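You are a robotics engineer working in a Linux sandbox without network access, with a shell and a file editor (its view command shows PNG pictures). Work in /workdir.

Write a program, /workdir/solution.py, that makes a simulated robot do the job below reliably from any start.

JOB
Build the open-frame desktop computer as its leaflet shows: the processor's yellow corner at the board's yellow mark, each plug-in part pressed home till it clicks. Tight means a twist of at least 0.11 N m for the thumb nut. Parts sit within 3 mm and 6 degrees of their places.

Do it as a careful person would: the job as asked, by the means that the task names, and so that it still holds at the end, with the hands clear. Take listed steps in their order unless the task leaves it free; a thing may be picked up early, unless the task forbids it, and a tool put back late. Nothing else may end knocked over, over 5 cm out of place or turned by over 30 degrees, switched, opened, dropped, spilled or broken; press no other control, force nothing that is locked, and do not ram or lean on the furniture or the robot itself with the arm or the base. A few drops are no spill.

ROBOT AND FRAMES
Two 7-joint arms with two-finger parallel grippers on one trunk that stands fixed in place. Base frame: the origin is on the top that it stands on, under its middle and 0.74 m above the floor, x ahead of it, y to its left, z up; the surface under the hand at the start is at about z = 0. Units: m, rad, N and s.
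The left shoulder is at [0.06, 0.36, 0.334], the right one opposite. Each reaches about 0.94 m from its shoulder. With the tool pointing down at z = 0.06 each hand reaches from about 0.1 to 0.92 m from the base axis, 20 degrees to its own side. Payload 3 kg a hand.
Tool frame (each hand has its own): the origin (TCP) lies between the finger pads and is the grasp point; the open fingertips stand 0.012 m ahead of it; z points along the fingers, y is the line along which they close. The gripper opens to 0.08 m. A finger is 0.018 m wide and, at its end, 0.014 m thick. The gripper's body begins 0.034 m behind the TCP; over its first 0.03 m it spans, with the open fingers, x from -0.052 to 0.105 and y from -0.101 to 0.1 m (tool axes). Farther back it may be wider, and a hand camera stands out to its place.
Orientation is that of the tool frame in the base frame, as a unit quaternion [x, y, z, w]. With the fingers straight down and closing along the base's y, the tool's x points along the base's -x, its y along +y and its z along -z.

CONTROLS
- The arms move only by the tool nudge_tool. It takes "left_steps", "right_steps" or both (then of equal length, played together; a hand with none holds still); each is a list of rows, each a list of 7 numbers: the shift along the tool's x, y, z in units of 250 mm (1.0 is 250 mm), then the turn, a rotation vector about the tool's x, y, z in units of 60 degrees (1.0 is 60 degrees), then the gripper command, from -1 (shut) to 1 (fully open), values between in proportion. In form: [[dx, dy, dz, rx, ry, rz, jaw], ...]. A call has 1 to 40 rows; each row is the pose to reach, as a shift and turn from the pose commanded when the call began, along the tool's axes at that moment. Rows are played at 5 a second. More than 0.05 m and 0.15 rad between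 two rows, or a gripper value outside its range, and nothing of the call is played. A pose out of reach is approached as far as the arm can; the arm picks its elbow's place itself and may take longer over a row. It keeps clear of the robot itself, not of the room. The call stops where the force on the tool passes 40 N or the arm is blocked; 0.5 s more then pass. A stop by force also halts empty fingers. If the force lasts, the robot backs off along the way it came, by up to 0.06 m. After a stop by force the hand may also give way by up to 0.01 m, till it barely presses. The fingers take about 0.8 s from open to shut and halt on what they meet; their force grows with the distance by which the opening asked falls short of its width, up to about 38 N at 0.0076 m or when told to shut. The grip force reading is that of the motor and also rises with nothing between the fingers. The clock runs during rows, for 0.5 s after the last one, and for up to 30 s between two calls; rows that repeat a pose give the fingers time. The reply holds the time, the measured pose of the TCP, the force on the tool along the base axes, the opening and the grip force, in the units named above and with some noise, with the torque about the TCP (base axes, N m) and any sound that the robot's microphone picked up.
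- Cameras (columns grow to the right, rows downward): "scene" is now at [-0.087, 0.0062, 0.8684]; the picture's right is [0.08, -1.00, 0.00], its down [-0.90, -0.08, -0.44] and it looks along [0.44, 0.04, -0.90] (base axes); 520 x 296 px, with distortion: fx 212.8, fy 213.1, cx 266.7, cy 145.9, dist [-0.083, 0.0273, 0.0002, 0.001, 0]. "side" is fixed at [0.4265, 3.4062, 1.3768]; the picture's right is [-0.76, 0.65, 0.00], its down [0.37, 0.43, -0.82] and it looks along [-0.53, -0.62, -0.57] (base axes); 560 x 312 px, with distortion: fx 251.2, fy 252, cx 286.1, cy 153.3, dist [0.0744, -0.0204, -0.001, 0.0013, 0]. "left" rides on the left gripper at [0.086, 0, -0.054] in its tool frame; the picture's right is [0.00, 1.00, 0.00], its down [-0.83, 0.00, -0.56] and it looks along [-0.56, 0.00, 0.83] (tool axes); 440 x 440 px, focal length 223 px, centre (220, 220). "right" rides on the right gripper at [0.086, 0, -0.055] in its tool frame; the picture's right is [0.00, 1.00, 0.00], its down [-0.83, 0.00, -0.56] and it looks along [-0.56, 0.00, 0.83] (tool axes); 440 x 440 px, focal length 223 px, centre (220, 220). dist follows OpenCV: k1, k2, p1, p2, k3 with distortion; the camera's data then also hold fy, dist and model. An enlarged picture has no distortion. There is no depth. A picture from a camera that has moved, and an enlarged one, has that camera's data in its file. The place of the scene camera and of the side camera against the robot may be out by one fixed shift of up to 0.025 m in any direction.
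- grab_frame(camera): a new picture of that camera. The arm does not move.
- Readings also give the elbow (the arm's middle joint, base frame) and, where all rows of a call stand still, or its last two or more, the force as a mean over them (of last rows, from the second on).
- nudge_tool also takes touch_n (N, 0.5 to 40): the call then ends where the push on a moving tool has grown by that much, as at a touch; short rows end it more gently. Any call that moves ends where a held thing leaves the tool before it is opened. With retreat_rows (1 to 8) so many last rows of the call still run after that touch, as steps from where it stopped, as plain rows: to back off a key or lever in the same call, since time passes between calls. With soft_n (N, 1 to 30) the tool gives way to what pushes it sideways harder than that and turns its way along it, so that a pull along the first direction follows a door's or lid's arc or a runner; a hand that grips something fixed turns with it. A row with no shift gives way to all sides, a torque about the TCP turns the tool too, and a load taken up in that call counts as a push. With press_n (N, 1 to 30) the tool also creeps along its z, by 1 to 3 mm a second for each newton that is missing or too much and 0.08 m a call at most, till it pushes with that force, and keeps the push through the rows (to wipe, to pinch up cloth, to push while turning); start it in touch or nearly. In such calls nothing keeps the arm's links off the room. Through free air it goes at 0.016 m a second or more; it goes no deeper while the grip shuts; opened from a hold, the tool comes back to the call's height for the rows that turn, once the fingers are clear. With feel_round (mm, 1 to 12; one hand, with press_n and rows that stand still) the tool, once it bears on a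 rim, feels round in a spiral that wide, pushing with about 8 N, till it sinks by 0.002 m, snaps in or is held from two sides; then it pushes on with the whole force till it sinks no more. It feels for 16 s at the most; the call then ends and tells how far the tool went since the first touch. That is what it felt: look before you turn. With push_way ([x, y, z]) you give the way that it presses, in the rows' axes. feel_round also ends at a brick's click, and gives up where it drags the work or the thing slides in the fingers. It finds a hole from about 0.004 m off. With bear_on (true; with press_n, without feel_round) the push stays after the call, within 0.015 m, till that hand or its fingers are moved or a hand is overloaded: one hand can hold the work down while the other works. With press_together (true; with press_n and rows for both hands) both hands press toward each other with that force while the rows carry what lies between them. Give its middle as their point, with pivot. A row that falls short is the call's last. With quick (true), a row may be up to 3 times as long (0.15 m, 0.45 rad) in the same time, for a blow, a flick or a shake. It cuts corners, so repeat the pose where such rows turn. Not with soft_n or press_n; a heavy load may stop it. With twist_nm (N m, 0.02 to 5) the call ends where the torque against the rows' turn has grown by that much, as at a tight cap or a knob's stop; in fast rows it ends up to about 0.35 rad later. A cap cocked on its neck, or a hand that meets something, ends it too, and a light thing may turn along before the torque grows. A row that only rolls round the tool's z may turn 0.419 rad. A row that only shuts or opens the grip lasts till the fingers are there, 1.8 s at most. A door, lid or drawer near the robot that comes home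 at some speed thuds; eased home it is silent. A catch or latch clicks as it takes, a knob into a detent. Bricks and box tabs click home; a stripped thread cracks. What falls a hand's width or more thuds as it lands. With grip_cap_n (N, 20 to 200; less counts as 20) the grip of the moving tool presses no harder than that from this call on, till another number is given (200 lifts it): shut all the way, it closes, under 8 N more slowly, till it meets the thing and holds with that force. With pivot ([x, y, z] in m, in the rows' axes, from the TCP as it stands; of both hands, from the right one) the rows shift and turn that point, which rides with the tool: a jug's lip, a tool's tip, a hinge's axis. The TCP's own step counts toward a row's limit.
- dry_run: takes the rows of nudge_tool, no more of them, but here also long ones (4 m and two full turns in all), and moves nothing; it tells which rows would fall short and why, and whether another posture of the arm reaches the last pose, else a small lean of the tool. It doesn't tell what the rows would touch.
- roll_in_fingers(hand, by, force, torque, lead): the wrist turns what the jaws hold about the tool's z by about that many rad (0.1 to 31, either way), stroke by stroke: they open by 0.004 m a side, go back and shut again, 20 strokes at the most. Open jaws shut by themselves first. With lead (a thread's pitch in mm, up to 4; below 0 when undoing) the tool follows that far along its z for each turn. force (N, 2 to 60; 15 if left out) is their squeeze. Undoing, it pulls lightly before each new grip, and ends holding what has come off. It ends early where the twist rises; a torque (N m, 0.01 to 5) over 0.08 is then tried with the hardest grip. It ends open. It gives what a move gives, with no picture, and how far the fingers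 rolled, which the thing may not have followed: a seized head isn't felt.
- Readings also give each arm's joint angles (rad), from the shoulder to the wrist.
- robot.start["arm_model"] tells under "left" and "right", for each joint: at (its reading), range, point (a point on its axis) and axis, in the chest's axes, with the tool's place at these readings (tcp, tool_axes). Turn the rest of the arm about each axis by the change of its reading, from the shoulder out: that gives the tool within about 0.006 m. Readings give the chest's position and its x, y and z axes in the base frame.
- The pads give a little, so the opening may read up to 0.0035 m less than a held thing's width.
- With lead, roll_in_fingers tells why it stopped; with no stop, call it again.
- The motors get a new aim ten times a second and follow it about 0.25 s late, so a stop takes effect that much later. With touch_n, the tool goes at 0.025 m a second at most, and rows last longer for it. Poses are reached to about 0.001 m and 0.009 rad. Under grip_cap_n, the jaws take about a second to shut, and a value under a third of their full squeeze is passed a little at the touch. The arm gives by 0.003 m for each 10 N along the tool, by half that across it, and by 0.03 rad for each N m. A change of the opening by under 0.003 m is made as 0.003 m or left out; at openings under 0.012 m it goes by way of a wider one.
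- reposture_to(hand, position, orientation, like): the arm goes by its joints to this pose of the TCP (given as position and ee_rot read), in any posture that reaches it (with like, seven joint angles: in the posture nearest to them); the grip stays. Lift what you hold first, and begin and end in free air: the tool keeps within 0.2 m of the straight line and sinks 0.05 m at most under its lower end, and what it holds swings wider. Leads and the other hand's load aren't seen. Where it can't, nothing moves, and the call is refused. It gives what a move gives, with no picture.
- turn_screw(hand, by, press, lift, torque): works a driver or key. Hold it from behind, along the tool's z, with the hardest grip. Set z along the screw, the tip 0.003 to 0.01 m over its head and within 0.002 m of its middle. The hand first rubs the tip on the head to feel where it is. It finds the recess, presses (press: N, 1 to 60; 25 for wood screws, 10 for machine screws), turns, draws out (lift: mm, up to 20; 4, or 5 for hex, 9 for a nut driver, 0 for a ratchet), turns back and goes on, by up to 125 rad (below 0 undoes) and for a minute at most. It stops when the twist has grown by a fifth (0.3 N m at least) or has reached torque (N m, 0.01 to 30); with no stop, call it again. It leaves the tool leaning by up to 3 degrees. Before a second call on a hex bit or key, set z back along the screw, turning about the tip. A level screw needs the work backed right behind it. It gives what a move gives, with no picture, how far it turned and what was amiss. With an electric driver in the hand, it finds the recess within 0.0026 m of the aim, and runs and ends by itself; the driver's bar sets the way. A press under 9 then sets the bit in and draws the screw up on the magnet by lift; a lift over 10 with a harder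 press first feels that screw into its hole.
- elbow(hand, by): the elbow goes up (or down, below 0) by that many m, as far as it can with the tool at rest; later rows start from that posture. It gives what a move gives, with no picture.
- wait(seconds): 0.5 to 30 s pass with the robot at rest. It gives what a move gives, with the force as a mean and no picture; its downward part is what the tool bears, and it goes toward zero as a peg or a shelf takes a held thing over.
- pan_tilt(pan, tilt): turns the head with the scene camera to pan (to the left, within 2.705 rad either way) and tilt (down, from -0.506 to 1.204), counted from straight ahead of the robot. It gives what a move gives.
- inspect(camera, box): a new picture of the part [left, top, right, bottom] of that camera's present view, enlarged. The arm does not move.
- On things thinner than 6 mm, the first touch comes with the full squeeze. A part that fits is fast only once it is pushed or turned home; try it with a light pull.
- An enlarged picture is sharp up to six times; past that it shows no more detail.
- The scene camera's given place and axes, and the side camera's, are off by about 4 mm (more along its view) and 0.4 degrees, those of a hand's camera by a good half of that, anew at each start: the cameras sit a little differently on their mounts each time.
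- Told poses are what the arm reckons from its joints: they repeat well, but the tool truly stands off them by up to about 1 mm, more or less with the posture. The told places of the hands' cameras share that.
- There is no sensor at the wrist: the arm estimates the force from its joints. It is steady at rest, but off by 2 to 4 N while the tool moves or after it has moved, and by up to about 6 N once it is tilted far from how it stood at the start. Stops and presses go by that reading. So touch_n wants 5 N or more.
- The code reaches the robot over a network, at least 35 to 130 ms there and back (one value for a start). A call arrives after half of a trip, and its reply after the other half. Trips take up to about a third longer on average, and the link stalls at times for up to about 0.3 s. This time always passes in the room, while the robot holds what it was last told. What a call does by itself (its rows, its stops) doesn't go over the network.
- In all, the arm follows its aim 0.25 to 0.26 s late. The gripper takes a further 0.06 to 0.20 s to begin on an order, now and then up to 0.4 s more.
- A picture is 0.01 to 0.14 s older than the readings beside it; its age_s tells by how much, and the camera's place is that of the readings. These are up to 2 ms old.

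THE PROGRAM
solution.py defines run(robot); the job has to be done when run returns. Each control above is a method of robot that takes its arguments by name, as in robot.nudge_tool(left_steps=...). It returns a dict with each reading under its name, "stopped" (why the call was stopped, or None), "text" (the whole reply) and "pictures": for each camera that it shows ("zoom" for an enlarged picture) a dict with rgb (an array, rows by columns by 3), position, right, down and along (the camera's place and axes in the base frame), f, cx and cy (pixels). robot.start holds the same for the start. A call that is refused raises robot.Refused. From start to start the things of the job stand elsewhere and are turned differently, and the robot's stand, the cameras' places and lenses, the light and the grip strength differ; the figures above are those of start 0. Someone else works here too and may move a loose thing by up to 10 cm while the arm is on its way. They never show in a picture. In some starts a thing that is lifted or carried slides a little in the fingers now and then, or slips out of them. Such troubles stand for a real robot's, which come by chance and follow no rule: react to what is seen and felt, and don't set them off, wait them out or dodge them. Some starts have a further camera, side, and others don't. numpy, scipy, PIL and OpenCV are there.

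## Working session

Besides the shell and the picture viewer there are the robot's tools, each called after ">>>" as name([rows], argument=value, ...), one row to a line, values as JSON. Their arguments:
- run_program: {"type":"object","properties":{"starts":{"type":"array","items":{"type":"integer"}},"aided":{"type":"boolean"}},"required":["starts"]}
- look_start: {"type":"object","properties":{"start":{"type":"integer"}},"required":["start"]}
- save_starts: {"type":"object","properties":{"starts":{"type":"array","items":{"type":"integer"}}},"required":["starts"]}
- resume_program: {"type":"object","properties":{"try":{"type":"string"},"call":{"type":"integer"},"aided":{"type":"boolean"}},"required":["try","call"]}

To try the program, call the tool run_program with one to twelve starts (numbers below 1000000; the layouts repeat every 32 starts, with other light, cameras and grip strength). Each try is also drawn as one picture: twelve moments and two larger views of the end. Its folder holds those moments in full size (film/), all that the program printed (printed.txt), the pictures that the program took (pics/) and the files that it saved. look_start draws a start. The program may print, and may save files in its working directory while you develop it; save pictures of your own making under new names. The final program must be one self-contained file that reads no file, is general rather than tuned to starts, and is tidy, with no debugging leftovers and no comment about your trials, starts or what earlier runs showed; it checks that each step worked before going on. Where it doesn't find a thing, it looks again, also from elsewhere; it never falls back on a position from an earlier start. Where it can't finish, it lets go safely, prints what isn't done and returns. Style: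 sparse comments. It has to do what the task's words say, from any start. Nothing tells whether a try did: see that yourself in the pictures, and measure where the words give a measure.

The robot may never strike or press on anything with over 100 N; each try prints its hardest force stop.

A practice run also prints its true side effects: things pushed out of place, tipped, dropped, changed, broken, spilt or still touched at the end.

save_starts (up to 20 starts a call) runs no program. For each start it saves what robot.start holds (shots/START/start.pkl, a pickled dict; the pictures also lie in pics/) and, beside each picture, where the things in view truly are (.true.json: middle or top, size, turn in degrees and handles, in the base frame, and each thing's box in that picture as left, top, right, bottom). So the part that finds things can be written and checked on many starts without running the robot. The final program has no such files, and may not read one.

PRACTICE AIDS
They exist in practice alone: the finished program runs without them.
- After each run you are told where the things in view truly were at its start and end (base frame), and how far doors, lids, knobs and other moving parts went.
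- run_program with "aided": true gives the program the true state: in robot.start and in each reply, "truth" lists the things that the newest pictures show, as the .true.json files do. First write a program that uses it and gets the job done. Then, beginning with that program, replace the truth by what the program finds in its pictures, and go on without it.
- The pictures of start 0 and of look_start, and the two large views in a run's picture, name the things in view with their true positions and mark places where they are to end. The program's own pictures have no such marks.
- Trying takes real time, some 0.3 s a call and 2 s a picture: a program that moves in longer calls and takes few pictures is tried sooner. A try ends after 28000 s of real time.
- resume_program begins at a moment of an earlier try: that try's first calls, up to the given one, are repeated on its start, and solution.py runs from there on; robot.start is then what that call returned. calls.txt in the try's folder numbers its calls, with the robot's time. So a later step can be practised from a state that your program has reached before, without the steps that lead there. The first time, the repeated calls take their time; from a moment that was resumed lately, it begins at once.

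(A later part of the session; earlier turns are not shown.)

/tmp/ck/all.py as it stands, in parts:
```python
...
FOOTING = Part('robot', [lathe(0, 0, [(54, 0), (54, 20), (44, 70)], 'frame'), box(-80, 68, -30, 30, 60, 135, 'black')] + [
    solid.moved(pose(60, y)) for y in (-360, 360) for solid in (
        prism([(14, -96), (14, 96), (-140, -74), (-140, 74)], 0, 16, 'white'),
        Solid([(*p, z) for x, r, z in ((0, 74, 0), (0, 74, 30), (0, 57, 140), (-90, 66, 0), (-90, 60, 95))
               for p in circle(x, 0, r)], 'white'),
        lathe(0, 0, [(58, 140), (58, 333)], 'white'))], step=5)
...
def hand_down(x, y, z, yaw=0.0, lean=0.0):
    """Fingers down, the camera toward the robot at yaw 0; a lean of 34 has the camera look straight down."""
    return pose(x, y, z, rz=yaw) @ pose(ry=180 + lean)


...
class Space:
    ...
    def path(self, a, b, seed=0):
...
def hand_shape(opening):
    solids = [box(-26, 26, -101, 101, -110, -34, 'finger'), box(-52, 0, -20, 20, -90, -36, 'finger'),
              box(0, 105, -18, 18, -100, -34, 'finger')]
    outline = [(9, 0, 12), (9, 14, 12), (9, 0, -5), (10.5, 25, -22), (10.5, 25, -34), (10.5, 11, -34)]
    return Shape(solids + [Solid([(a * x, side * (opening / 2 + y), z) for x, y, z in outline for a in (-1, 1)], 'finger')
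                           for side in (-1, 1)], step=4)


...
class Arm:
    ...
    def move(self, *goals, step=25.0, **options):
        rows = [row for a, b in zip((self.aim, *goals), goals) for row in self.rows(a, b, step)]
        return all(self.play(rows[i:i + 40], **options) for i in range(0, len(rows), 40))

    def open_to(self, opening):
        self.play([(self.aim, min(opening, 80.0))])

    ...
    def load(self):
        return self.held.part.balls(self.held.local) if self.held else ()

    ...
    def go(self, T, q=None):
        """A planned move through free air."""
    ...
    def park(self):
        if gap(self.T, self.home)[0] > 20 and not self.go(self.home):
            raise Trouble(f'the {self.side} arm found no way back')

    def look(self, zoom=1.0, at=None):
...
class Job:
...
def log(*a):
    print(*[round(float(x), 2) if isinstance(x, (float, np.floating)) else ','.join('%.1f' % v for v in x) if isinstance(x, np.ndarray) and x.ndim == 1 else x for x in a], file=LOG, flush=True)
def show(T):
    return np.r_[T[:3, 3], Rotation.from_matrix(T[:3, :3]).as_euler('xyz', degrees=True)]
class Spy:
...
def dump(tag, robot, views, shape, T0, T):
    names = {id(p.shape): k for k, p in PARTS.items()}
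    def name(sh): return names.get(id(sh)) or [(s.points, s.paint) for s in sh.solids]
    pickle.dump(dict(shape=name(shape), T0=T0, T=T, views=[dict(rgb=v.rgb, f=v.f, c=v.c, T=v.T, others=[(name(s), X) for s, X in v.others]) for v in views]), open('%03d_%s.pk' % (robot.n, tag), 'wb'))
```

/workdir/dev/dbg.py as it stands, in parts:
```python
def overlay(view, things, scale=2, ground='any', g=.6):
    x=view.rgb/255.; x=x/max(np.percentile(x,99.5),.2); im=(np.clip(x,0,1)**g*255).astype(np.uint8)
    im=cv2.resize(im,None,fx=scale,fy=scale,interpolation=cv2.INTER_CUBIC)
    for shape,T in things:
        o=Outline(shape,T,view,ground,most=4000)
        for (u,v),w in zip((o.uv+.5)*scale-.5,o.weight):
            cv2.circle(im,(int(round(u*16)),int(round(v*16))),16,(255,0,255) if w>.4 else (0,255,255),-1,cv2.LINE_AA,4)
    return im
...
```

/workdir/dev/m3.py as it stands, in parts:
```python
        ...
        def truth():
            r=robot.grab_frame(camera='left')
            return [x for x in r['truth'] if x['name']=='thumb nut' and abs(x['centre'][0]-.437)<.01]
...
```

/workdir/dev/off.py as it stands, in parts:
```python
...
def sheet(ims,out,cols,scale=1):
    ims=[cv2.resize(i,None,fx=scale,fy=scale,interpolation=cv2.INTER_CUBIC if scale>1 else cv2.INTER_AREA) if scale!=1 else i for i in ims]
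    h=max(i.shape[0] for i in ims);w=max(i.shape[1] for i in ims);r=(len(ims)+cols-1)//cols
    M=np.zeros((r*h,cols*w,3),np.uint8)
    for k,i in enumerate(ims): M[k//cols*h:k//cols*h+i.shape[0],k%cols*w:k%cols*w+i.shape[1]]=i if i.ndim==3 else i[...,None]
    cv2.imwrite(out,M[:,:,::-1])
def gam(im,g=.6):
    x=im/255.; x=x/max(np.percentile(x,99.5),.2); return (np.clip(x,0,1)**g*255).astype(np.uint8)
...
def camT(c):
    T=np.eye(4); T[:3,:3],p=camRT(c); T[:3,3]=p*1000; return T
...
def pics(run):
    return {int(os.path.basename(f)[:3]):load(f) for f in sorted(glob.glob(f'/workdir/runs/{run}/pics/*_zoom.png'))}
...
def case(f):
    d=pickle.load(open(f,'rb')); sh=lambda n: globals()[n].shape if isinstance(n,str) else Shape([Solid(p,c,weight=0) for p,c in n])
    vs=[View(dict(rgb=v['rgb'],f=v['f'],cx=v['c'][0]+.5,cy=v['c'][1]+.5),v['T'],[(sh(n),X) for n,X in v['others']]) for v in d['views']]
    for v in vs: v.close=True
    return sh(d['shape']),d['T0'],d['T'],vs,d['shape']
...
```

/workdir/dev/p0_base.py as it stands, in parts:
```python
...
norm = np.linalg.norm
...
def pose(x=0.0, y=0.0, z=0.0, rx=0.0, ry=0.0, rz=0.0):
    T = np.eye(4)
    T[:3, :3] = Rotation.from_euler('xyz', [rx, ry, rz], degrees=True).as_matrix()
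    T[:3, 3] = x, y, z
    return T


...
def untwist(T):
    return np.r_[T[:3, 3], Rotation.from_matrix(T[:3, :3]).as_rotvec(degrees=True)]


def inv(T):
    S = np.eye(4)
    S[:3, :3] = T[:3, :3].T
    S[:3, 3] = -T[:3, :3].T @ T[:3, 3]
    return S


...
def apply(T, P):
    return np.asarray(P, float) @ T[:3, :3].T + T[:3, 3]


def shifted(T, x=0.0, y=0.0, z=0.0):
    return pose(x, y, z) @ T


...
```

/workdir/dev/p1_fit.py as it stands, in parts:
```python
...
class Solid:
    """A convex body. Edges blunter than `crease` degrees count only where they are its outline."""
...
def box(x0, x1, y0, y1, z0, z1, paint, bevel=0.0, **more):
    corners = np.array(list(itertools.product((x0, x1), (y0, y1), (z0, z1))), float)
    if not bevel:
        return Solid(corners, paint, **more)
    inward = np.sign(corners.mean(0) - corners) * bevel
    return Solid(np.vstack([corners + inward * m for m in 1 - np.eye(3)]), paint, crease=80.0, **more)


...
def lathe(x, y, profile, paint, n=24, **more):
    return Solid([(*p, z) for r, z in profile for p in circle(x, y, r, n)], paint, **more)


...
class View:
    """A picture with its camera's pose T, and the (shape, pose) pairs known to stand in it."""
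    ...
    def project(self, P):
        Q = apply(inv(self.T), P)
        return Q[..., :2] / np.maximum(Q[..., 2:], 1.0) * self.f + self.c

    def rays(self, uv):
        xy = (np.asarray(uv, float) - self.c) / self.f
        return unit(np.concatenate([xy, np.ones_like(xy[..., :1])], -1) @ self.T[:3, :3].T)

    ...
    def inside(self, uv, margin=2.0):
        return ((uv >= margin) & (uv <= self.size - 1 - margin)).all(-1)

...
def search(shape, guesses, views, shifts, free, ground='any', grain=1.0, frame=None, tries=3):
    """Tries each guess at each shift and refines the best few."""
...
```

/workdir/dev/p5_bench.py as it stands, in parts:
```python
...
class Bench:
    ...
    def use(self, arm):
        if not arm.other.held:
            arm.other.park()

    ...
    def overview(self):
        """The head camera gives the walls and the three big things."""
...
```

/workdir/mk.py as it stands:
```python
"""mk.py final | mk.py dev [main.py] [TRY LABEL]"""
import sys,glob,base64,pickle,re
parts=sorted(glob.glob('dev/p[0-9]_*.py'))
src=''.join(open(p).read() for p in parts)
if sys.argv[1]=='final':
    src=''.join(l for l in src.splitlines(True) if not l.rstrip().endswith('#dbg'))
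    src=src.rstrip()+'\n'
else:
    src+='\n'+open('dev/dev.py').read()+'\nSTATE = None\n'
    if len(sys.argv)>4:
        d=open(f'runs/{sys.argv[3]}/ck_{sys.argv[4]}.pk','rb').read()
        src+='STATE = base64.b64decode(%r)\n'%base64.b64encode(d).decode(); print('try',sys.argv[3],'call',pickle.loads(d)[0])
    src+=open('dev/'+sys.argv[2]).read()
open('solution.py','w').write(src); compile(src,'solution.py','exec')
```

```bash
cd /workdir; cat > dev/m6.py <<'E'
import re
def run(robot):
    robot=Spy(robot)
    try:
        job=Job(robot); b=job.bench; b.overview(); L,R=b.arms; out=[]; rng=np.random.default_rng(0)
        # side pictures of the right hand
        for k,yaw in enumerate((0,-50)):
            R.go(hand_down(380,-120,230,yaw)); L.go(hand_down(380,300,290,-90,-30))
            v=L.look(2.6,apply(R.T,(20,0,-90))); dump('hand',robot,[v],hand_shape(80),R.T,R.T)
        L.park()
        R.open_to(28)
        for lean in 40,45,50,55,60:
            T=hand_down(150,-30,70,0,0); T=pose(150,-130,60,rz=60)@pose(ry=lean)@hand_down(0,0,0,0)
            if lean==40: R.park()
            T=pose(560,-380,60,rz=170)@pose(ry=lean)@hand_down(0,0,0,0)
            if R.go(T):
                R.move(shifted(T,z=-25),step=5); R.move(shifted(T,z=-55),step=2,touch_n=7); log('table',lean,show(R.T),R.moment,'tips',12*np.cos(np.radians(lean))+9*np.sin(np.radians(lean))); R.move(T,step=8)
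            else: log('nogo',lean)
        for arm,c,phi,cam,lean0,n in (L,(60,360),0,180,45,50),(R,(60,360),-45,180,45,70),(R,(60,360),-45,0,15,60),(R,(0,0),15,0,15,30),(L,(0,0),15,180,40,30):
            b.use(arm); arm.open_to(28)
            def at(r,z,psi,lean,dphi=0): return pose(c[0],c[1],0,rz=phi+dphi)@pose(r,0,z,rz=psi)@pose(ry=lean)@hand_down(0,0,0,180+cam)
            if not arm.go(at(230,130,0,lean0)): log('nogo',arm.side,c); continue
            for i in range(n):
                psi=rng.uniform(-75,75); lean=rng.uniform(25,60) if cam else rng.uniform(-5,24); z=rng.choice([15,15,15,40,70,100]); dphi=rng.uniform(-25,25)
                rows=[at(240,z,psi,lean,dphi),at(40,z,psi,lean,dphi)]
                steps=[[*(untwist(inv(arm.aim)@T)/np.repeat([250,60],3)).tolist(),-0.3] for T in rows]
                t=robot.r.dry_run(**{arm.side+'_steps':steps})['text']
                m=re.search(r'short: row 2 \(row 2: ([^;]*); short by ([\d.]+) m and ([\d.]+) rad',t)
                out.append((arm.side,c,phi+dphi,cam,psi,lean,z,arm.q,t,m and at(40+1000*float(m[2]),z,psi,lean,dphi)))
        pickle.dump((out,{a.side:a.chain.__dict__ for a in b.arms}),open('dry.pk','wb'))
    except Exception: log('EXC',traceback.format_exc()); print('EXC')
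E
python3 mk.py dev m6.py; python3 - <<'E'
import json,glob
for s in (5,4):
  for t in json.load(open(glob.glob(f'/workdir/runs/00[89]_start{s}/truth.json')[0]))[0]:
    if t['centre'][1]<-.2: print(s,t['name'],t['centre'])
E
```

```text
5 memory module [0.403, -0.229, 0.026]
5 wireless card [0.444, -0.363, 0.025]
5 boot stick [0.395, -0.364, 0.03]
5 power module [0.429, -0.273, 0.029]
5 drive module [0.622, -0.239, 0.007]
4 memory module [0.365, -0.221, 0.026]
4 memory module [0.364, -0.259, 0.026]
4 graphics card [0.301, -0.528, 0.01]
4 wireless card [0.4, -0.395, 0.025]
4 boot stick [0.352, -0.394, 0.03]
4 power module [0.388, -0.305, 0.029]
4 power button module [0.232, -0.382, 0.016]
4 drive module [0.531, -0.343, 0.007]
4 cooling fan [0.508, -0.228, 0.007]
```

>>> run_program(starts=[3])

```text
start 3: the program ran to its end; ended at 136 s after 302 calls; force stops 0; side effects: none; picture: runs/032_start3/film.png
truly, at the start (base frame, m): open computer frame middle [0.298, 0.05, 0.019], turned -87.0 degrees; main board middle [0.3, 0.276, 0.036], turned -91.0 degrees; brass spacer middle [0.445, 0.435, 0.007], turned 63.0 degrees; processor middle [0.438, 0.289, 0.002], turned -105.0 degrees; thumb nut middle [0.572, 0.31, 0.005], turned 175.0 degrees; thumb nut middle [0.543, 0.356, 0.005], turned 123.0 degrees; memory module middle [0.34, -0.183, 0.026], turned -88.0 degrees; memory module middle [0.342, -0.221, 0.026], turned -88.0 degrees; graphics card middle [0.028, -0.186, 0.01], turned 154.0 degrees; power module middle [0.369, -0.264, 0.029], turned -88.0 degrees; drive module middle [0.482, -0.18, 0.007], turned -110.0 degrees; heat sink middle [0.475, 0.041, 0.02], turned -88.0 degrees; cooling fan middle [0.481, -0.078, 0.007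], turned -104.0 degrees; computer leaflet middle [0.633, 0.04, 0.133], turned -90.0 degrees; processor block middle [0.481, 0.12, 0.007], turned -90.0 degrees; card holder middle [0.309, -0.272, 0.01], turned -88.0 degrees
truly, at the end (base frame, m): open computer frame middle [0.298, 0.05, 0.019], turned -87.0 degrees; main board middle [0.3, 0.276, 0.036], turned -91.0 degrees; brass spacer middle [0.445, 0.435, 0.007], turned 63.0 degrees; processor middle [0.438, 0.289, 0.002], turned -105.0 degrees; thumb nut middle [0.572, 0.31, 0.005], turned 175.0 degrees; thumb nut middle [0.543, 0.356, 0.005], turned 123.0 degrees; memory module middle [0.34, -0.183, 0.026], turned -88.0 degrees; memory module middle [0.342, -0.221, 0.026], turned -88.0 degrees; graphics card middle [0.028, -0.186, 0.01], turned 154.0 degrees; wireless card middle [0.386, -0.354, 0.025], turned -88.0 degrees; boot stick middle [0.338, -0.356, 0.03], turned -88.0 degrees; power module middle [0.369, -0.264, 0.029], turned -88.0 degrees; power button module middle [0.12, 0.015, 0.008], turned -16.0 degrees; drive module middle [0.482, -0.18, 0.007], turned -110.0 degrees; heat sink middle [0.475, 0.041, 0.02], turned -88.0 degrees; cooling fan middle [0.481, -0.078, 0.007], turned -104.0 degrees
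```

```bash
cd /workdir; grep "table\|nogo\|EXC" runs/032_start3/log.txt; cat > /tmp/t.py <<'E'
import sys,time; sys.path.insert(0,'/workdir/dev')
from off import *
import pickle
ims=[]
for f in sorted(glob.glob('runs/032_start3/*_hand.pk')):
    sh,T0,T,vs,n=case(f)
    ims.append(cv2.resize(overlay(vs[0],[(sh,T)],1.0),None,fx=1.5,fy=1.5))
sheet(ims,'v/a.png',2)
out,ch=pickle.load(open('runs/032_start3/dry.pk','rb'))
print(len(out),sum(o[-1] is not None for o in out)); print([o[-2][:150] for o in out if o[-1] is None][:6])
E
python3 /tmp/t.py
```

```text
table 40 559.5,-380.2,15.2,179.9,-39.8,-9.8 0.2,0.1,0.1 tips 14.98
table 45 559.9,-380.4,15.0,-180.0,-45.1,-10.0 0.1,0.2,0.2 tips 14.85
table 50 560.6,-379.8,14.7,-180.0,-49.7,-9.9 0.3,0.1,0.2 tips 14.61
nogo 55
nogo 60
240 235
["right hand would fall short: row 1, 2 (row 1: the arm would meet the robot's body; short by 0.028 m and 0.262 rad; no clear posture reaches the last p", 'right hand would fall short: row 1, 2 (row 1: joint 5 at its end (1 is at the shoulder); short by 0.008 m and 0.087 rad; no clear posture reaches the ', "right hand would fall short: row 1, 2 (row 1: the arm would meet the robot's body; short by 0.005 m and 0.105 rad; no clear posture reaches the last p", "right hand would fall short: row 1, 2 (row 1: the arm would meet the robot's body; short by 0.033 m and 0.314 rad; no clear posture reaches the last p", 'right hand would fall short: row 1, 2 (row 1: the arm is stretched; short by 0.03 m and 0.297 rad; no clear posture reaches the last pose from here)']
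```

View /workdir/v/a.png

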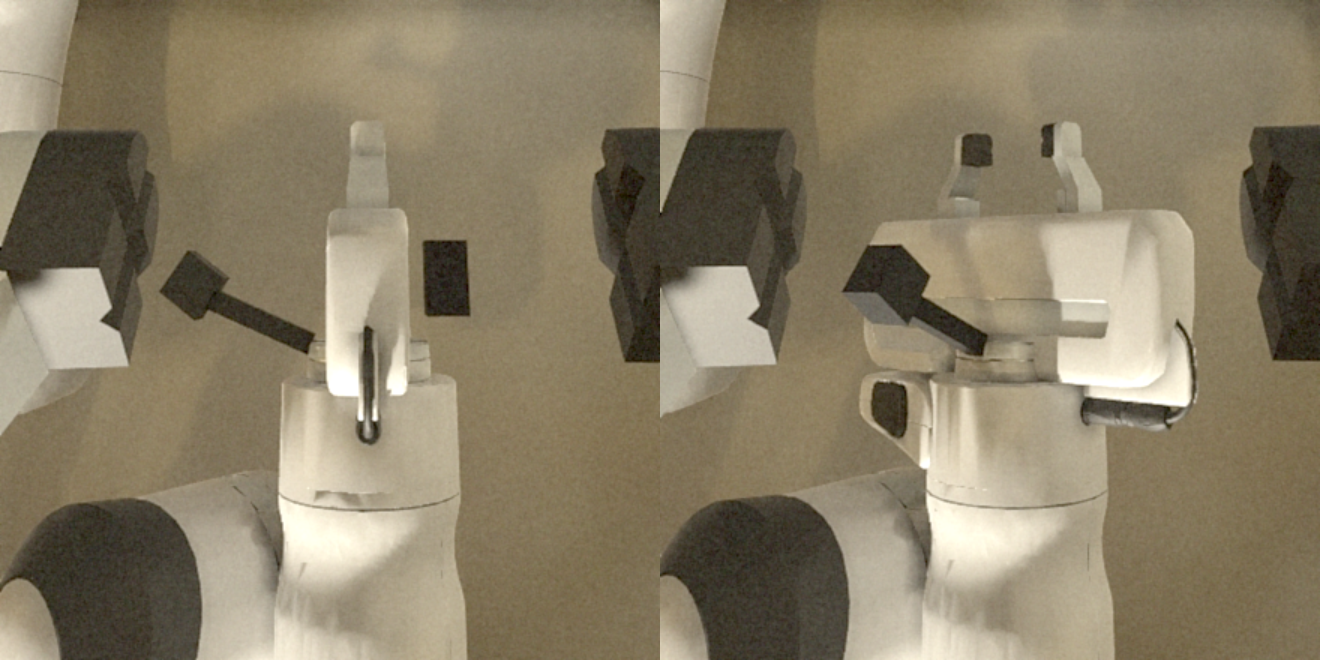

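```bash
cd /workdir; cat > /tmp/t.py <<'E'
import sys,time; sys.path.insert(0,'/workdir/dev')
from off import *
import pickle
fs=sorted(glob.glob('runs/032_start3/*_hand.pk'))
sh,T0,T,vs,n=case(fs[0]); v=vs[0]
def bp(px,y,v=v,T=T,ax=1):
    e=apply(inv(T),v.T[:3,3]); r=v.rays(np.array(px)/1.5)@T[:3,:3]; return (e+r*(y-e[ax])/r[ax]).round(1)
print(apply(inv(T),v.T[:3,3]))
for nme,px,y in [('box',(424,240),15),('box',(467,240),15),('box',(470,317),15),('box',(425,317),15),('cam',(192,251),15),('cam',(228,278),15),('cam',(200,320),15),('cam',(161,291),15),('stalk',(312,345),0),('body',(328,210),100),('body',(405,210),100),('body',(407,393),100),('tip',(352,122),54),('tip',(384,122),54),('fl',(281,378),0),('fl',(457,378),0),('l7',(280,500),0),('l7',(459,500),0),('cable',(368,443),95)]: print(nme,bp(px,y))
sh,T0,T2,vs,n=case(fs[1])
for px,x in [((843,290),107),((868,246),90),((910,246),90),((885,317),107),((930,283),80),((1193,230),17),((1190,410),0)]: print(bp(px,x,vs[0],T2,0) if px[0]<660 else bp((px[0]-660,px[1]),x,vs[0],T2,0))
E
python3 /tmp/t.py
```

```text
[ -1.882 516.003 -62.18 ]
box [-29.3  15.  -45.1]
box [-51.9  15.  -45.1]
box [-51.8  15.  -80.9]
box [-28.9  15.  -81. ]
cam [ 92.6  15.  -50.9]
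cam [ 72.7  15.  -63.5]
cam [ 85.6  15.  -82.8]
cam [106.9  15.  -69.7]
stalk [ 29.1   0.  -94.6]
body [ 17.7 100.  -36. ]
body [-16.5 100.  -35.9]
body [ -16.3  100.  -105.3]
tip [ 8.5 54.   8.9]
tip [-8.  54.   8.9]
fl [  44.5    0.  -109.4]
fl [ -45.4    0.  -109. ]
l7 [  42.6    0.  -160.3]
l7 [ -44.2    0.  -159.9]
cable [  -0.4   95.  -123.2]
[107.  -13.5 -68.7]
[ 90.  -17.9 -50.1]
[ 90.   11.1 -50.4]
[107.   15.6 -78.7]
[ 80.   15.1 -65.8]
[ 17.  118.  -43.7]
[   0.   100.  -115.8]
```

```bash
cd /workdir; cat > /tmp/t.py <<'E'
import sys,time; sys.path.insert(0,'/workdir/dev')
from off import *
import pickle
out,ch=pickle.load(open('runs/032_start3/dry.pk','rb'))
D=[o for o in out if o[-1] is not None and 'body' in o[-2]]
print(len(D))
def dense(s,n=9):
    P=s.points; return np.vstack([np.linspace(a,b,n) for a,b in itertools.combinations(P,2)])
parts=dict(body=box(-21,21,-101,101,-105,-36,'any'),box=box(-52,-29,-15,15,-81,-45,'any'),cam=Solid([(x,y,z) for x,z in((93,-50),(72,-63),(85,-83),(107,-70)) for y in(-15,15)],'any'),
 l7=lathe(0,0,[(44,-109),(44,-200)],'any',8),fing=box(-9,9,-28,28,-34,12,'any'))
PP={k:dense(s,12) for k,s in parts.items()}
for c in (60,360),(0,0):
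  for cam in 180,0:
    rows=[]
    for o in D:
        if o[1]!=c or o[3]!=cam: continue
        T=o[-1]; r=[norm(T[:2,3]-c),o[4],o[5],o[6],o[2]]
        for k,P in PP.items():
            W=apply(T,P); d=norm(W[:,:2]-c,axis=1); r+= [d.min(),W[d.argmin(),2]]
        rows.append(r)
    rows=np.array(rows); rows=rows[np.argsort(rows[:,0])]
    print(c,cam,'r psi lean z phi',list(PP)); print('\n'.join(' '.join('%d'%x for x in r[:5])+' | '+' '.join('%d@%d'%tuple(r[i:i+2]) for i in range(5,15,2)) for r in rows[::max(1,len(rows)//16)]))
E
python3 /tmp/t.py
```

```text
203
(60, 360) 180 r psi lean z phi ['body', 'box', 'cam', 'l7', 'fing']
112 19 57 15 22 | 125@52 160@14 100@120 177@110 91@16
119 -12 50 70 21 | 130@109 169@76 96@173 174@173 101@69
121 -7 52 70 -22 | 136@108 173@74 103@174 181@170 105@69
124 -14 56 100 -22 | 138@137 174@100 112@205 189@196 105@100
131 -33 49 40 -18 | 122@79 171@47 104@143 176@135 104@39
135 15 47 15 -66 | 143@54 184@23 107@117 185@120 115@13
135 12 44 15 15 | 141@55 184@26 101@115 178@123 116@12
139 45 41 15 -29 | 106@55 171@29 104@114 162@116 109@12
144 50 38 100 -53 | 98@141 171@117 108@196 157@204 113@96
146 12 41 15 -57 | 150@55 194@29 107@114 184@125 127@12
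149 -56 48 40 5 | 98@79 173@48 123@142 170@135 117@38
156 -54 35 40 -34 | 98@81 179@59 120@135 161@146 124@35
161 -14 31 15 -20 | 158@56 206@37 106@131 181@130 143@9
167 74 58 15 12 | 89@51 177@14 151@120 178@98 137@16
174 12 26 15 -41 | 167@56 217@42 107@125 182@132 156@8
180 -64 25 15 -60 | 96@56 192@43 147@124 163@126 149@8
(60, 360) 0 r psi lean z phi ['body', 'box', 'cam', 'l7', 'fing']
119 9 22 100 -61 | 112@141 87@161 208@131 120@217 105@92
135 -2 23 15 -31 | 130@56 105@77 226@43 139@132 121@7
140 2 19 15 -57 | 131@55 105@74 228@50 134@132 127@6
141 -21 21 15 -32 | 124@56 105@75 224@47 140@132 120@7
144 -2 15 15 -25 | 133@55 105@72 230@56 130@131 132@5
146 -40 15 15 -35 | 100@55 107@72 212@56 126@128 119@5
146 -34 14 15 -41 | 109@55 105@71 216@57 128@128 121@5
148 -10 13 15 -51 | 132@54 105@70 230@60 130@131 133@5
149 34 10 40 -55 | 107@79 105@93 215@89 123@152 125@29
151 -10 9 15 -60 | 134@54 105@68 230@64 126@129 137@4
154 25 7 15 -63 | 123@53 106@66 224@68 126@127 134@4
156 4 1 15 -61 | 135@51 104@61 229@76 115@125 146@3
157 -23 3 15 -39 | 124@52 106@63 224@73 123@126 138@3
157 -4 1 15 -52 | 137@51 106@61 231@76 116@124 148@3
160 -50 18 15 -51 | 96@55 127@74 219@52 141@128 130@6
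162 0 0 100 -41 | 141@136 110@145 234@162 118@209 152@88
170 56 22 100 -56 | 97@141 141@161 223@130 153@212 139@92
173 56 20 15 -67 | 98@56 143@75 225@48 154@127 142@7
174 39 -1 15 -49 | 111@119 125@94 226@80 126@213 150@48
176 -57 14 70 -69 | 95@110 144@126 223@113 148@183 146@60
178 47 1 15 -42 | 105@51 136@61 226@76 136@124 152@3
191 -56 -2 15 -43 | 98@118 152@93 226@81 143@213 161@48
193 65 7 40 -31 | 98@78 164@91 227@92 157@152 163@29
201 72 7 15 -65 | 101@53 178@66 225@68 165@124 172@4
(0, 0) 180 r psi lean z phi ['body', 'box', 'cam', 'l7', 'fing']
43 -9 59 100 21 | 63@136 95@97 38@205 114@192 27@101
48 -12 59 70 0 | 68@106 101@67 43@175 120@163 33@71
51 -14 55 15 11 | 67@52 102@16 37@119 114@113 34@15
51 -10 35 100 38 | 53@141 99@119 3@194 78@214 35@95
57 -45 49 100 27 | 53@139 96@107 30@203 100@200 27@98
59 48 56 100 1 | 57@137 97@100 41@205 112@190 29@100
60 -30 45 15 26 | 63@55 106@25 28@116 104@121 37@13
64 51 29 70 27 | 39@111 93@94 35@184 69@180 34@64
64 9 31 70 28 | 64@111 111@93 8@185 83@185 49@64
65 -4 36 15 32 | 69@56 114@34 19@110 94@128 50@10
65 -26 30 70 39 | 58@111 106@94 14@184 80@185 44@64
65 61 52 70 0 | 46@108 94@74 44@174 101@161 33@69
67 -34 38 15 7 | 61@56 108@32 26@111 95@125 41@11
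68 -36 33 15 27 | 57@56 106@36 25@132 87@127 42@9
68 73 25 70 6 | 15@111 82@98 54@157 51@181 38@63
70 22 31 15 13 | 66@56 114@38 16@130 88@130 51@9
71 48 47 15 0 | 59@54 106@23 43@117 108@114 40@13
71 -19 32 40 10 | 68@81 115@62 16@156 91@155 53@34
71 42 34 15 18 | 55@56 107@35 33@133 89@125 43@10
71 21 31 15 39 | 67@56 114@37 16@131 90@130 51@9
74 -20 27 40 25 | 67@81 116@66 13@151 85@156 55@33
74 13 32 15 20 | 73@56 120@37 18@131 94@130 57@9
76 47 29 15 32 | 51@56 106@40 41@122 81@125 46@8
78 57 45 15 2 | 52@55 107@26 52@116 103@113 46@12
80 -55 29 15 10 | 45@56 106@39 51@115 80@125 50@8
90 -63 38 15 18 | 45@56 111@32 65@111 96@119 58@11
90 62 35 15 -5 | 44@56 111@35 65@109 92@122 58@10
106 -73 57 15 1 | 49@52 120@14 89@120 127@99 75@16
116 -70 31 15 -9 | 41@56 129@38 95@106 105@124 86@9
123 -72 28 15 7 | 38@56 132@40 102@126 106@125 92@8
(0, 0) 0 r psi lean z phi ['body', 'box', 'cam', 'l7', 'fing']
56 34 11 70 38 | 32@109 17@124 130@117 34@183 35@60
57 45 -1 100 -3 | 17@204 25@143 113@164 10@299 32@133
58 35 19 70 15 | 41@111 24@130 138@104 53@185 35@61
59 42 8 100 -3 | 29@138 24@158 126@151 30@212 34@89
60 -51 1 100 12 | 16@136 32@182 115@161 18@209 33@88
60 -45 11 70 32 | 29@109 27@124 128@117 35@183 34@59
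61 -37 18 70 12 | 41@110 26@129 139@107 52@184 37@61
63 -27 5 70 14 | 39@107 17@120 135@125 33@182 46@58
65 -9 23 15 11 | 59@56 34@77 155@44 68@132 51@7
66 -12 22 15 12 | 59@56 34@76 155@45 67@132 51@7
69 0 0 70 36 | 49@106 17@115 141@132 26@179 59@58
71 -33 22 15 0 | 53@56 37@76 151@46 69@130 47@7
76 50 -4 100 9 | 19@202 43@154 123@168 25@297 47@133
80 44 4 40 26 | 40@77 41@89 140@96 42@151 54@28
82 -5 19 40 16 | 73@80 47@99 170@76 76@157 69@31
84 -20 6 15 4 | 61@53 34@65 157@70 54@127 68@4
85 -5 1 15 -4 | 64@51 33@61 158@76 44@125 75@3
85 17 2 40 -1 | 62@77 34@87 157@99 50@150 72@28
86 2 6 15 13 | 69@53 39@65 164@69 54@128 75@4
87 -3 0 15 -5 | 64@119 33@95 158@78 40@214 77@48
87 -4 18 40 32 | 78@80 52@99 175@76 80@157 74@31
89 52 13 15 27 | 43@54 58@71 150@58 64@128 61@5
89 39 19 15 -3 | 62@55 55@74 164@49 81@128 64@6
90 -38 16 15 16 | 60@55 52@72 162@55 75@128 64@5
90 -31 6 15 -6 | 60@53 43@65 159@69 60@127 69@4
90 24 1 15 18 | 62@51 38@61 156@76 51@124 73@3
100 56 12 15 0 | 42@54 69@70 154@60 71@128 70@5
120 68 15 15 37 | 35@55 96@72 162@56 91@128 89@5
127 58 -2 15 -9 | 41@118 93@93 164@81 80@213 97@48
129 67 -4 40 -8 | 27@143 104@117 156@108 82@239 98@73
```

```bash
cd /workdir; cat > /tmp/t.py <<'E'
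import sys,time; sys.path.insert(0,'/workdir/dev')
from off import *
import pickle
out,ch=pickle.load(open('runs/032_start3/dry.pk','rb'))
D=[o for o in out if o[-1] is not None and 'body' in o[-2] and o[1]==(60,360) and o[6]<50]
Ts=np.array([o[-1] for o in D]); c=np.array([60,360])
def model(p):
    cx,cz,cr,bx,bz,br,hy,hz,hr,hx=p
    def d(P): return norm((Ts[:,:2,:3]@np.array(P).T).transpose(0,2,1)+Ts[:,None,:2,3]-c,axis=2).min(1)
    return np.c_[d([(cx,0,cz)])-cr, d([(bx,0,bz),(bx,0,-81+(-45-bz))])-br, d([(x,y,z) for y in np.linspace(-hy,hy,15) for z in (hz,-100) for x in(-hx,hx)])-hr]
r=least_squares(lambda p:model(p).min(1),[90,-67,122,-42,-55,115,90,-45,110,10],loss='soft_l1')
print(r.x); M=model(r.x)
for k in range(3): m=M.argmin(1)==k; print(k,m.sum(),np.sort(M[m,k]).round(0))
for o,m in zip(D,M):
    if o[5]>50: print(round(norm(o[-1][:2,3]-c)),np.round(o[4:7]),round(o[2]),m.round())
E
python3 /tmp/t.py; cat t13.py | head -40; grep -n "def survey" -A22 dev/off.py
```

```text
[ 78.233 -65.595 129.973 -13.61  -55.71  146.794  89.612 -47.973 119.252   4.302]
0 46 [-6. -5. -5. -5. -5. -4. -4. -4. -3. -2. -2. -2. -2. -2. -2. -2. -2. -1. -1. -1. -0. -0. -0.  0.  0.  1.  1.  1.  1.  1.  1.  2.  2.  2.  2.  2.  2.  2.  2.  2.  3.  3.
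  4.  7.  8. 12.]
1 19 [-3. -2. -2. -1. -1. -1. -1. -1. -0.  0.  0.  1.  1.  1.  1.  1.  1.  1.  2.]
2 41 [-9. -9. -5. -4. -3. -2. -2. -2. -2. -2. -2. -1. -1. -1. -1. -0. -0. -0. -0. -0.  0.  0.  0.  1.  1.  1.  1.  1.  1.  1.  1.  1.  2.  2.  2.  2.  2.  6. 11. 49. 65.]
118 [47. 57. 15.] 5 [-3. 13. -1.]
121 [-17.  60.  40.] 24 [ 8. 27. 36.]
121 [50. 53. 15.] 19 [-6. 13. -6.]
112 [19. 57. 15.] 23 [-5. 17. 25.]
168 [74. 58. 15.] 13 [43. 43. -9.]
142 [58. 54. 15.] -13 [16. 29. -4.]
119 [45. 57. 15.] -12 [-2. 15.  3.]
114 [19. 59. 15.] -7 [-2. 20. 27.]
116 [-4. 57. 15.] -24 [-2. 23. 34.]
120 [-2. 60. 40.] -22 [ 7. 28. 40.]
179 [74. 52. 15.] -49 [50. 53. -1.]
124 [37. 55. 15.] -63 [ 1. 23. 17.]
126 [31. 54. 15.] -28 [ 2. 27. 25.]
126 [ 1. 51. 40.] -46 [-2. 31. 42.]
126 [28. 54. 15.] -25 [ 2. 28. 29.]
118 [-26.  58.  15.] -44 [ 1. 22. 26.]
124 [27. 54. 15.] -32 [ 1. 26. 28.]
131 [29. 57. 40.] -61 [12. 34. 34.]
126 [-35.  54.  15.] -41 [ 2. 25. 20.]
113 [11. 59. 15.] -31 [-1. 20. 31.]
import pickle,numpy as np
np.set_printoptions(suppress=True,precision=2,linewidth=170)
D=pickle.load(open('v/det0.pk','rb'))+pickle.load(open('v/det8.pk','rb'))
f=lambda a:'s%d v%d %.2f d%.0f (%.0f,%.0f,%.0f)'%tuple(a)
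for n in dict.fromkeys(d[2] for d in D):
    A=np.array([d[:2]+d[3:] for d in D if d[2]==n]); tot=A[:,2]
    ok=(A[:,3]>=0)&(A[:,3]<10); bad=A[:,3]>30
    best={}
    for a,t in zip(A[ok],tot[ok]):
        k=[k for k in best if k[0]==a[0] and np.hypot(k[1]-a[4],k[2]-a[5])<14]; k=k[0] if k else (a[0],a[4],a[5])
        if k not in best or t>best[k][0]: best[k]=(t,a)
    print('==',n,len(best),'found; unknown truth in',sorted(set(A[A[:,3]<0,0].astype(int).tolist())))
    print('  low ',' | '.join(f(a) for t,a in sorted(best.values(),key=lambda x:x[0])[:4]))
    print('  fake',' | '.join(f(A[i]) for i in np.argsort(-tot*bad)[:4]))
99:def survey(s):
100-    d=(glob.glob(f'/workdir/runs/00[89]_start{s}')+glob.glob(f'/workdir/runs/*_start{s}'))[0]
101-    f=sorted(glob.glob(d+'/pics/*_zoom.png')); T={}
102-    for l in json.load(open(d+'/truth.json')):
103-        for t in (l or []): T[(t['name'],tuple(t['centre']))]=t
104-    return [load(a) for a in f],list(T.values()),d
105-def pics(run):
106-    return {int(os.path.basename(f)[:3]):load(f) for f in sorted(glob.glob(f'/workdir/runs/{run}/pics/*_zoom.png'))}
107-import pickle
108-def case(f):
109-    d=pickle.load(open(f,'rb')); sh=lambda n: globals()[n].shape if isinstance(n,str) else Shape([Solid(p,c,weight=0) for p,c in n])
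110-    vs=[View(dict(rgb=v['rgb'],f=v['f'],cx=v['c'][0]+.5,cy=v['c'][1]+.5),v['T'],[(sh(n),X) for n,X in v['others']]) for v in d['views']]
111-    for v in vs: v.close=True
112-    return sh(d['shape']),d['T0'],d['T'],vs,d['shape']
113-MOUNT = pose(86.0, 0, -54.5) @ pose(ry=-34.1) @ pose(rz=90)
114-def replay(run,use_fix=False):
115-    """call number -> picture dict with corrected pose T and tool pose"""
116-    import re,ast
117-    P=list(pics(run).values()); out={}; tool={}; fix={}; k=0
118-    for l in open(f'/workdir/runs/{run}/log.txt'):
119-        m=re.match(r'calibration (left|right) \[(.*?)\]',l)
120-        if m and use_fix: fix[m[1]]=pose(*-np.array(m[2].split(),float))
121-    for l in open(f'/workdir/runs/{run}/full.txt'):
```

```bash
cd /workdir; cat > /tmp/t.py <<'E'
import sys,time; sys.path.insert(0,'/workdir/dev')
from off import *
ims=[]
for run,p in (('030_start3',(48,250,5)),('009_start12',(39,244,5)),('009_start12',(5,-236,5))):
  got=[]
  for n,c in pics(run).items():
    v=View(c,camT(c)); uv=v.project(np.array(p,float))
    if v.inside(uv,30) and c['rgb'].shape[0]==440: got.append((v.f/norm(v.T[:3,3]-p),v,uv))
  got.sort(key=lambda g:-g[0])
  for _,v,uv in got[:1]:
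    for im in gam(v.rgb),overlay(v,[(FOOTING.shape,pose())],1.0):
        x,y=np.clip(uv.astype(int)-80,0,280); ims.append(cv2.resize(im[y:y+160,x:x+160],(480,480),interpolation=cv2.INTER_CUBIC))
sheet(ims[::2]+ims[1::2],'v/a.png',len(ims)//2)
E
python3 /tmp/t.py
```

```text
(no output)
```

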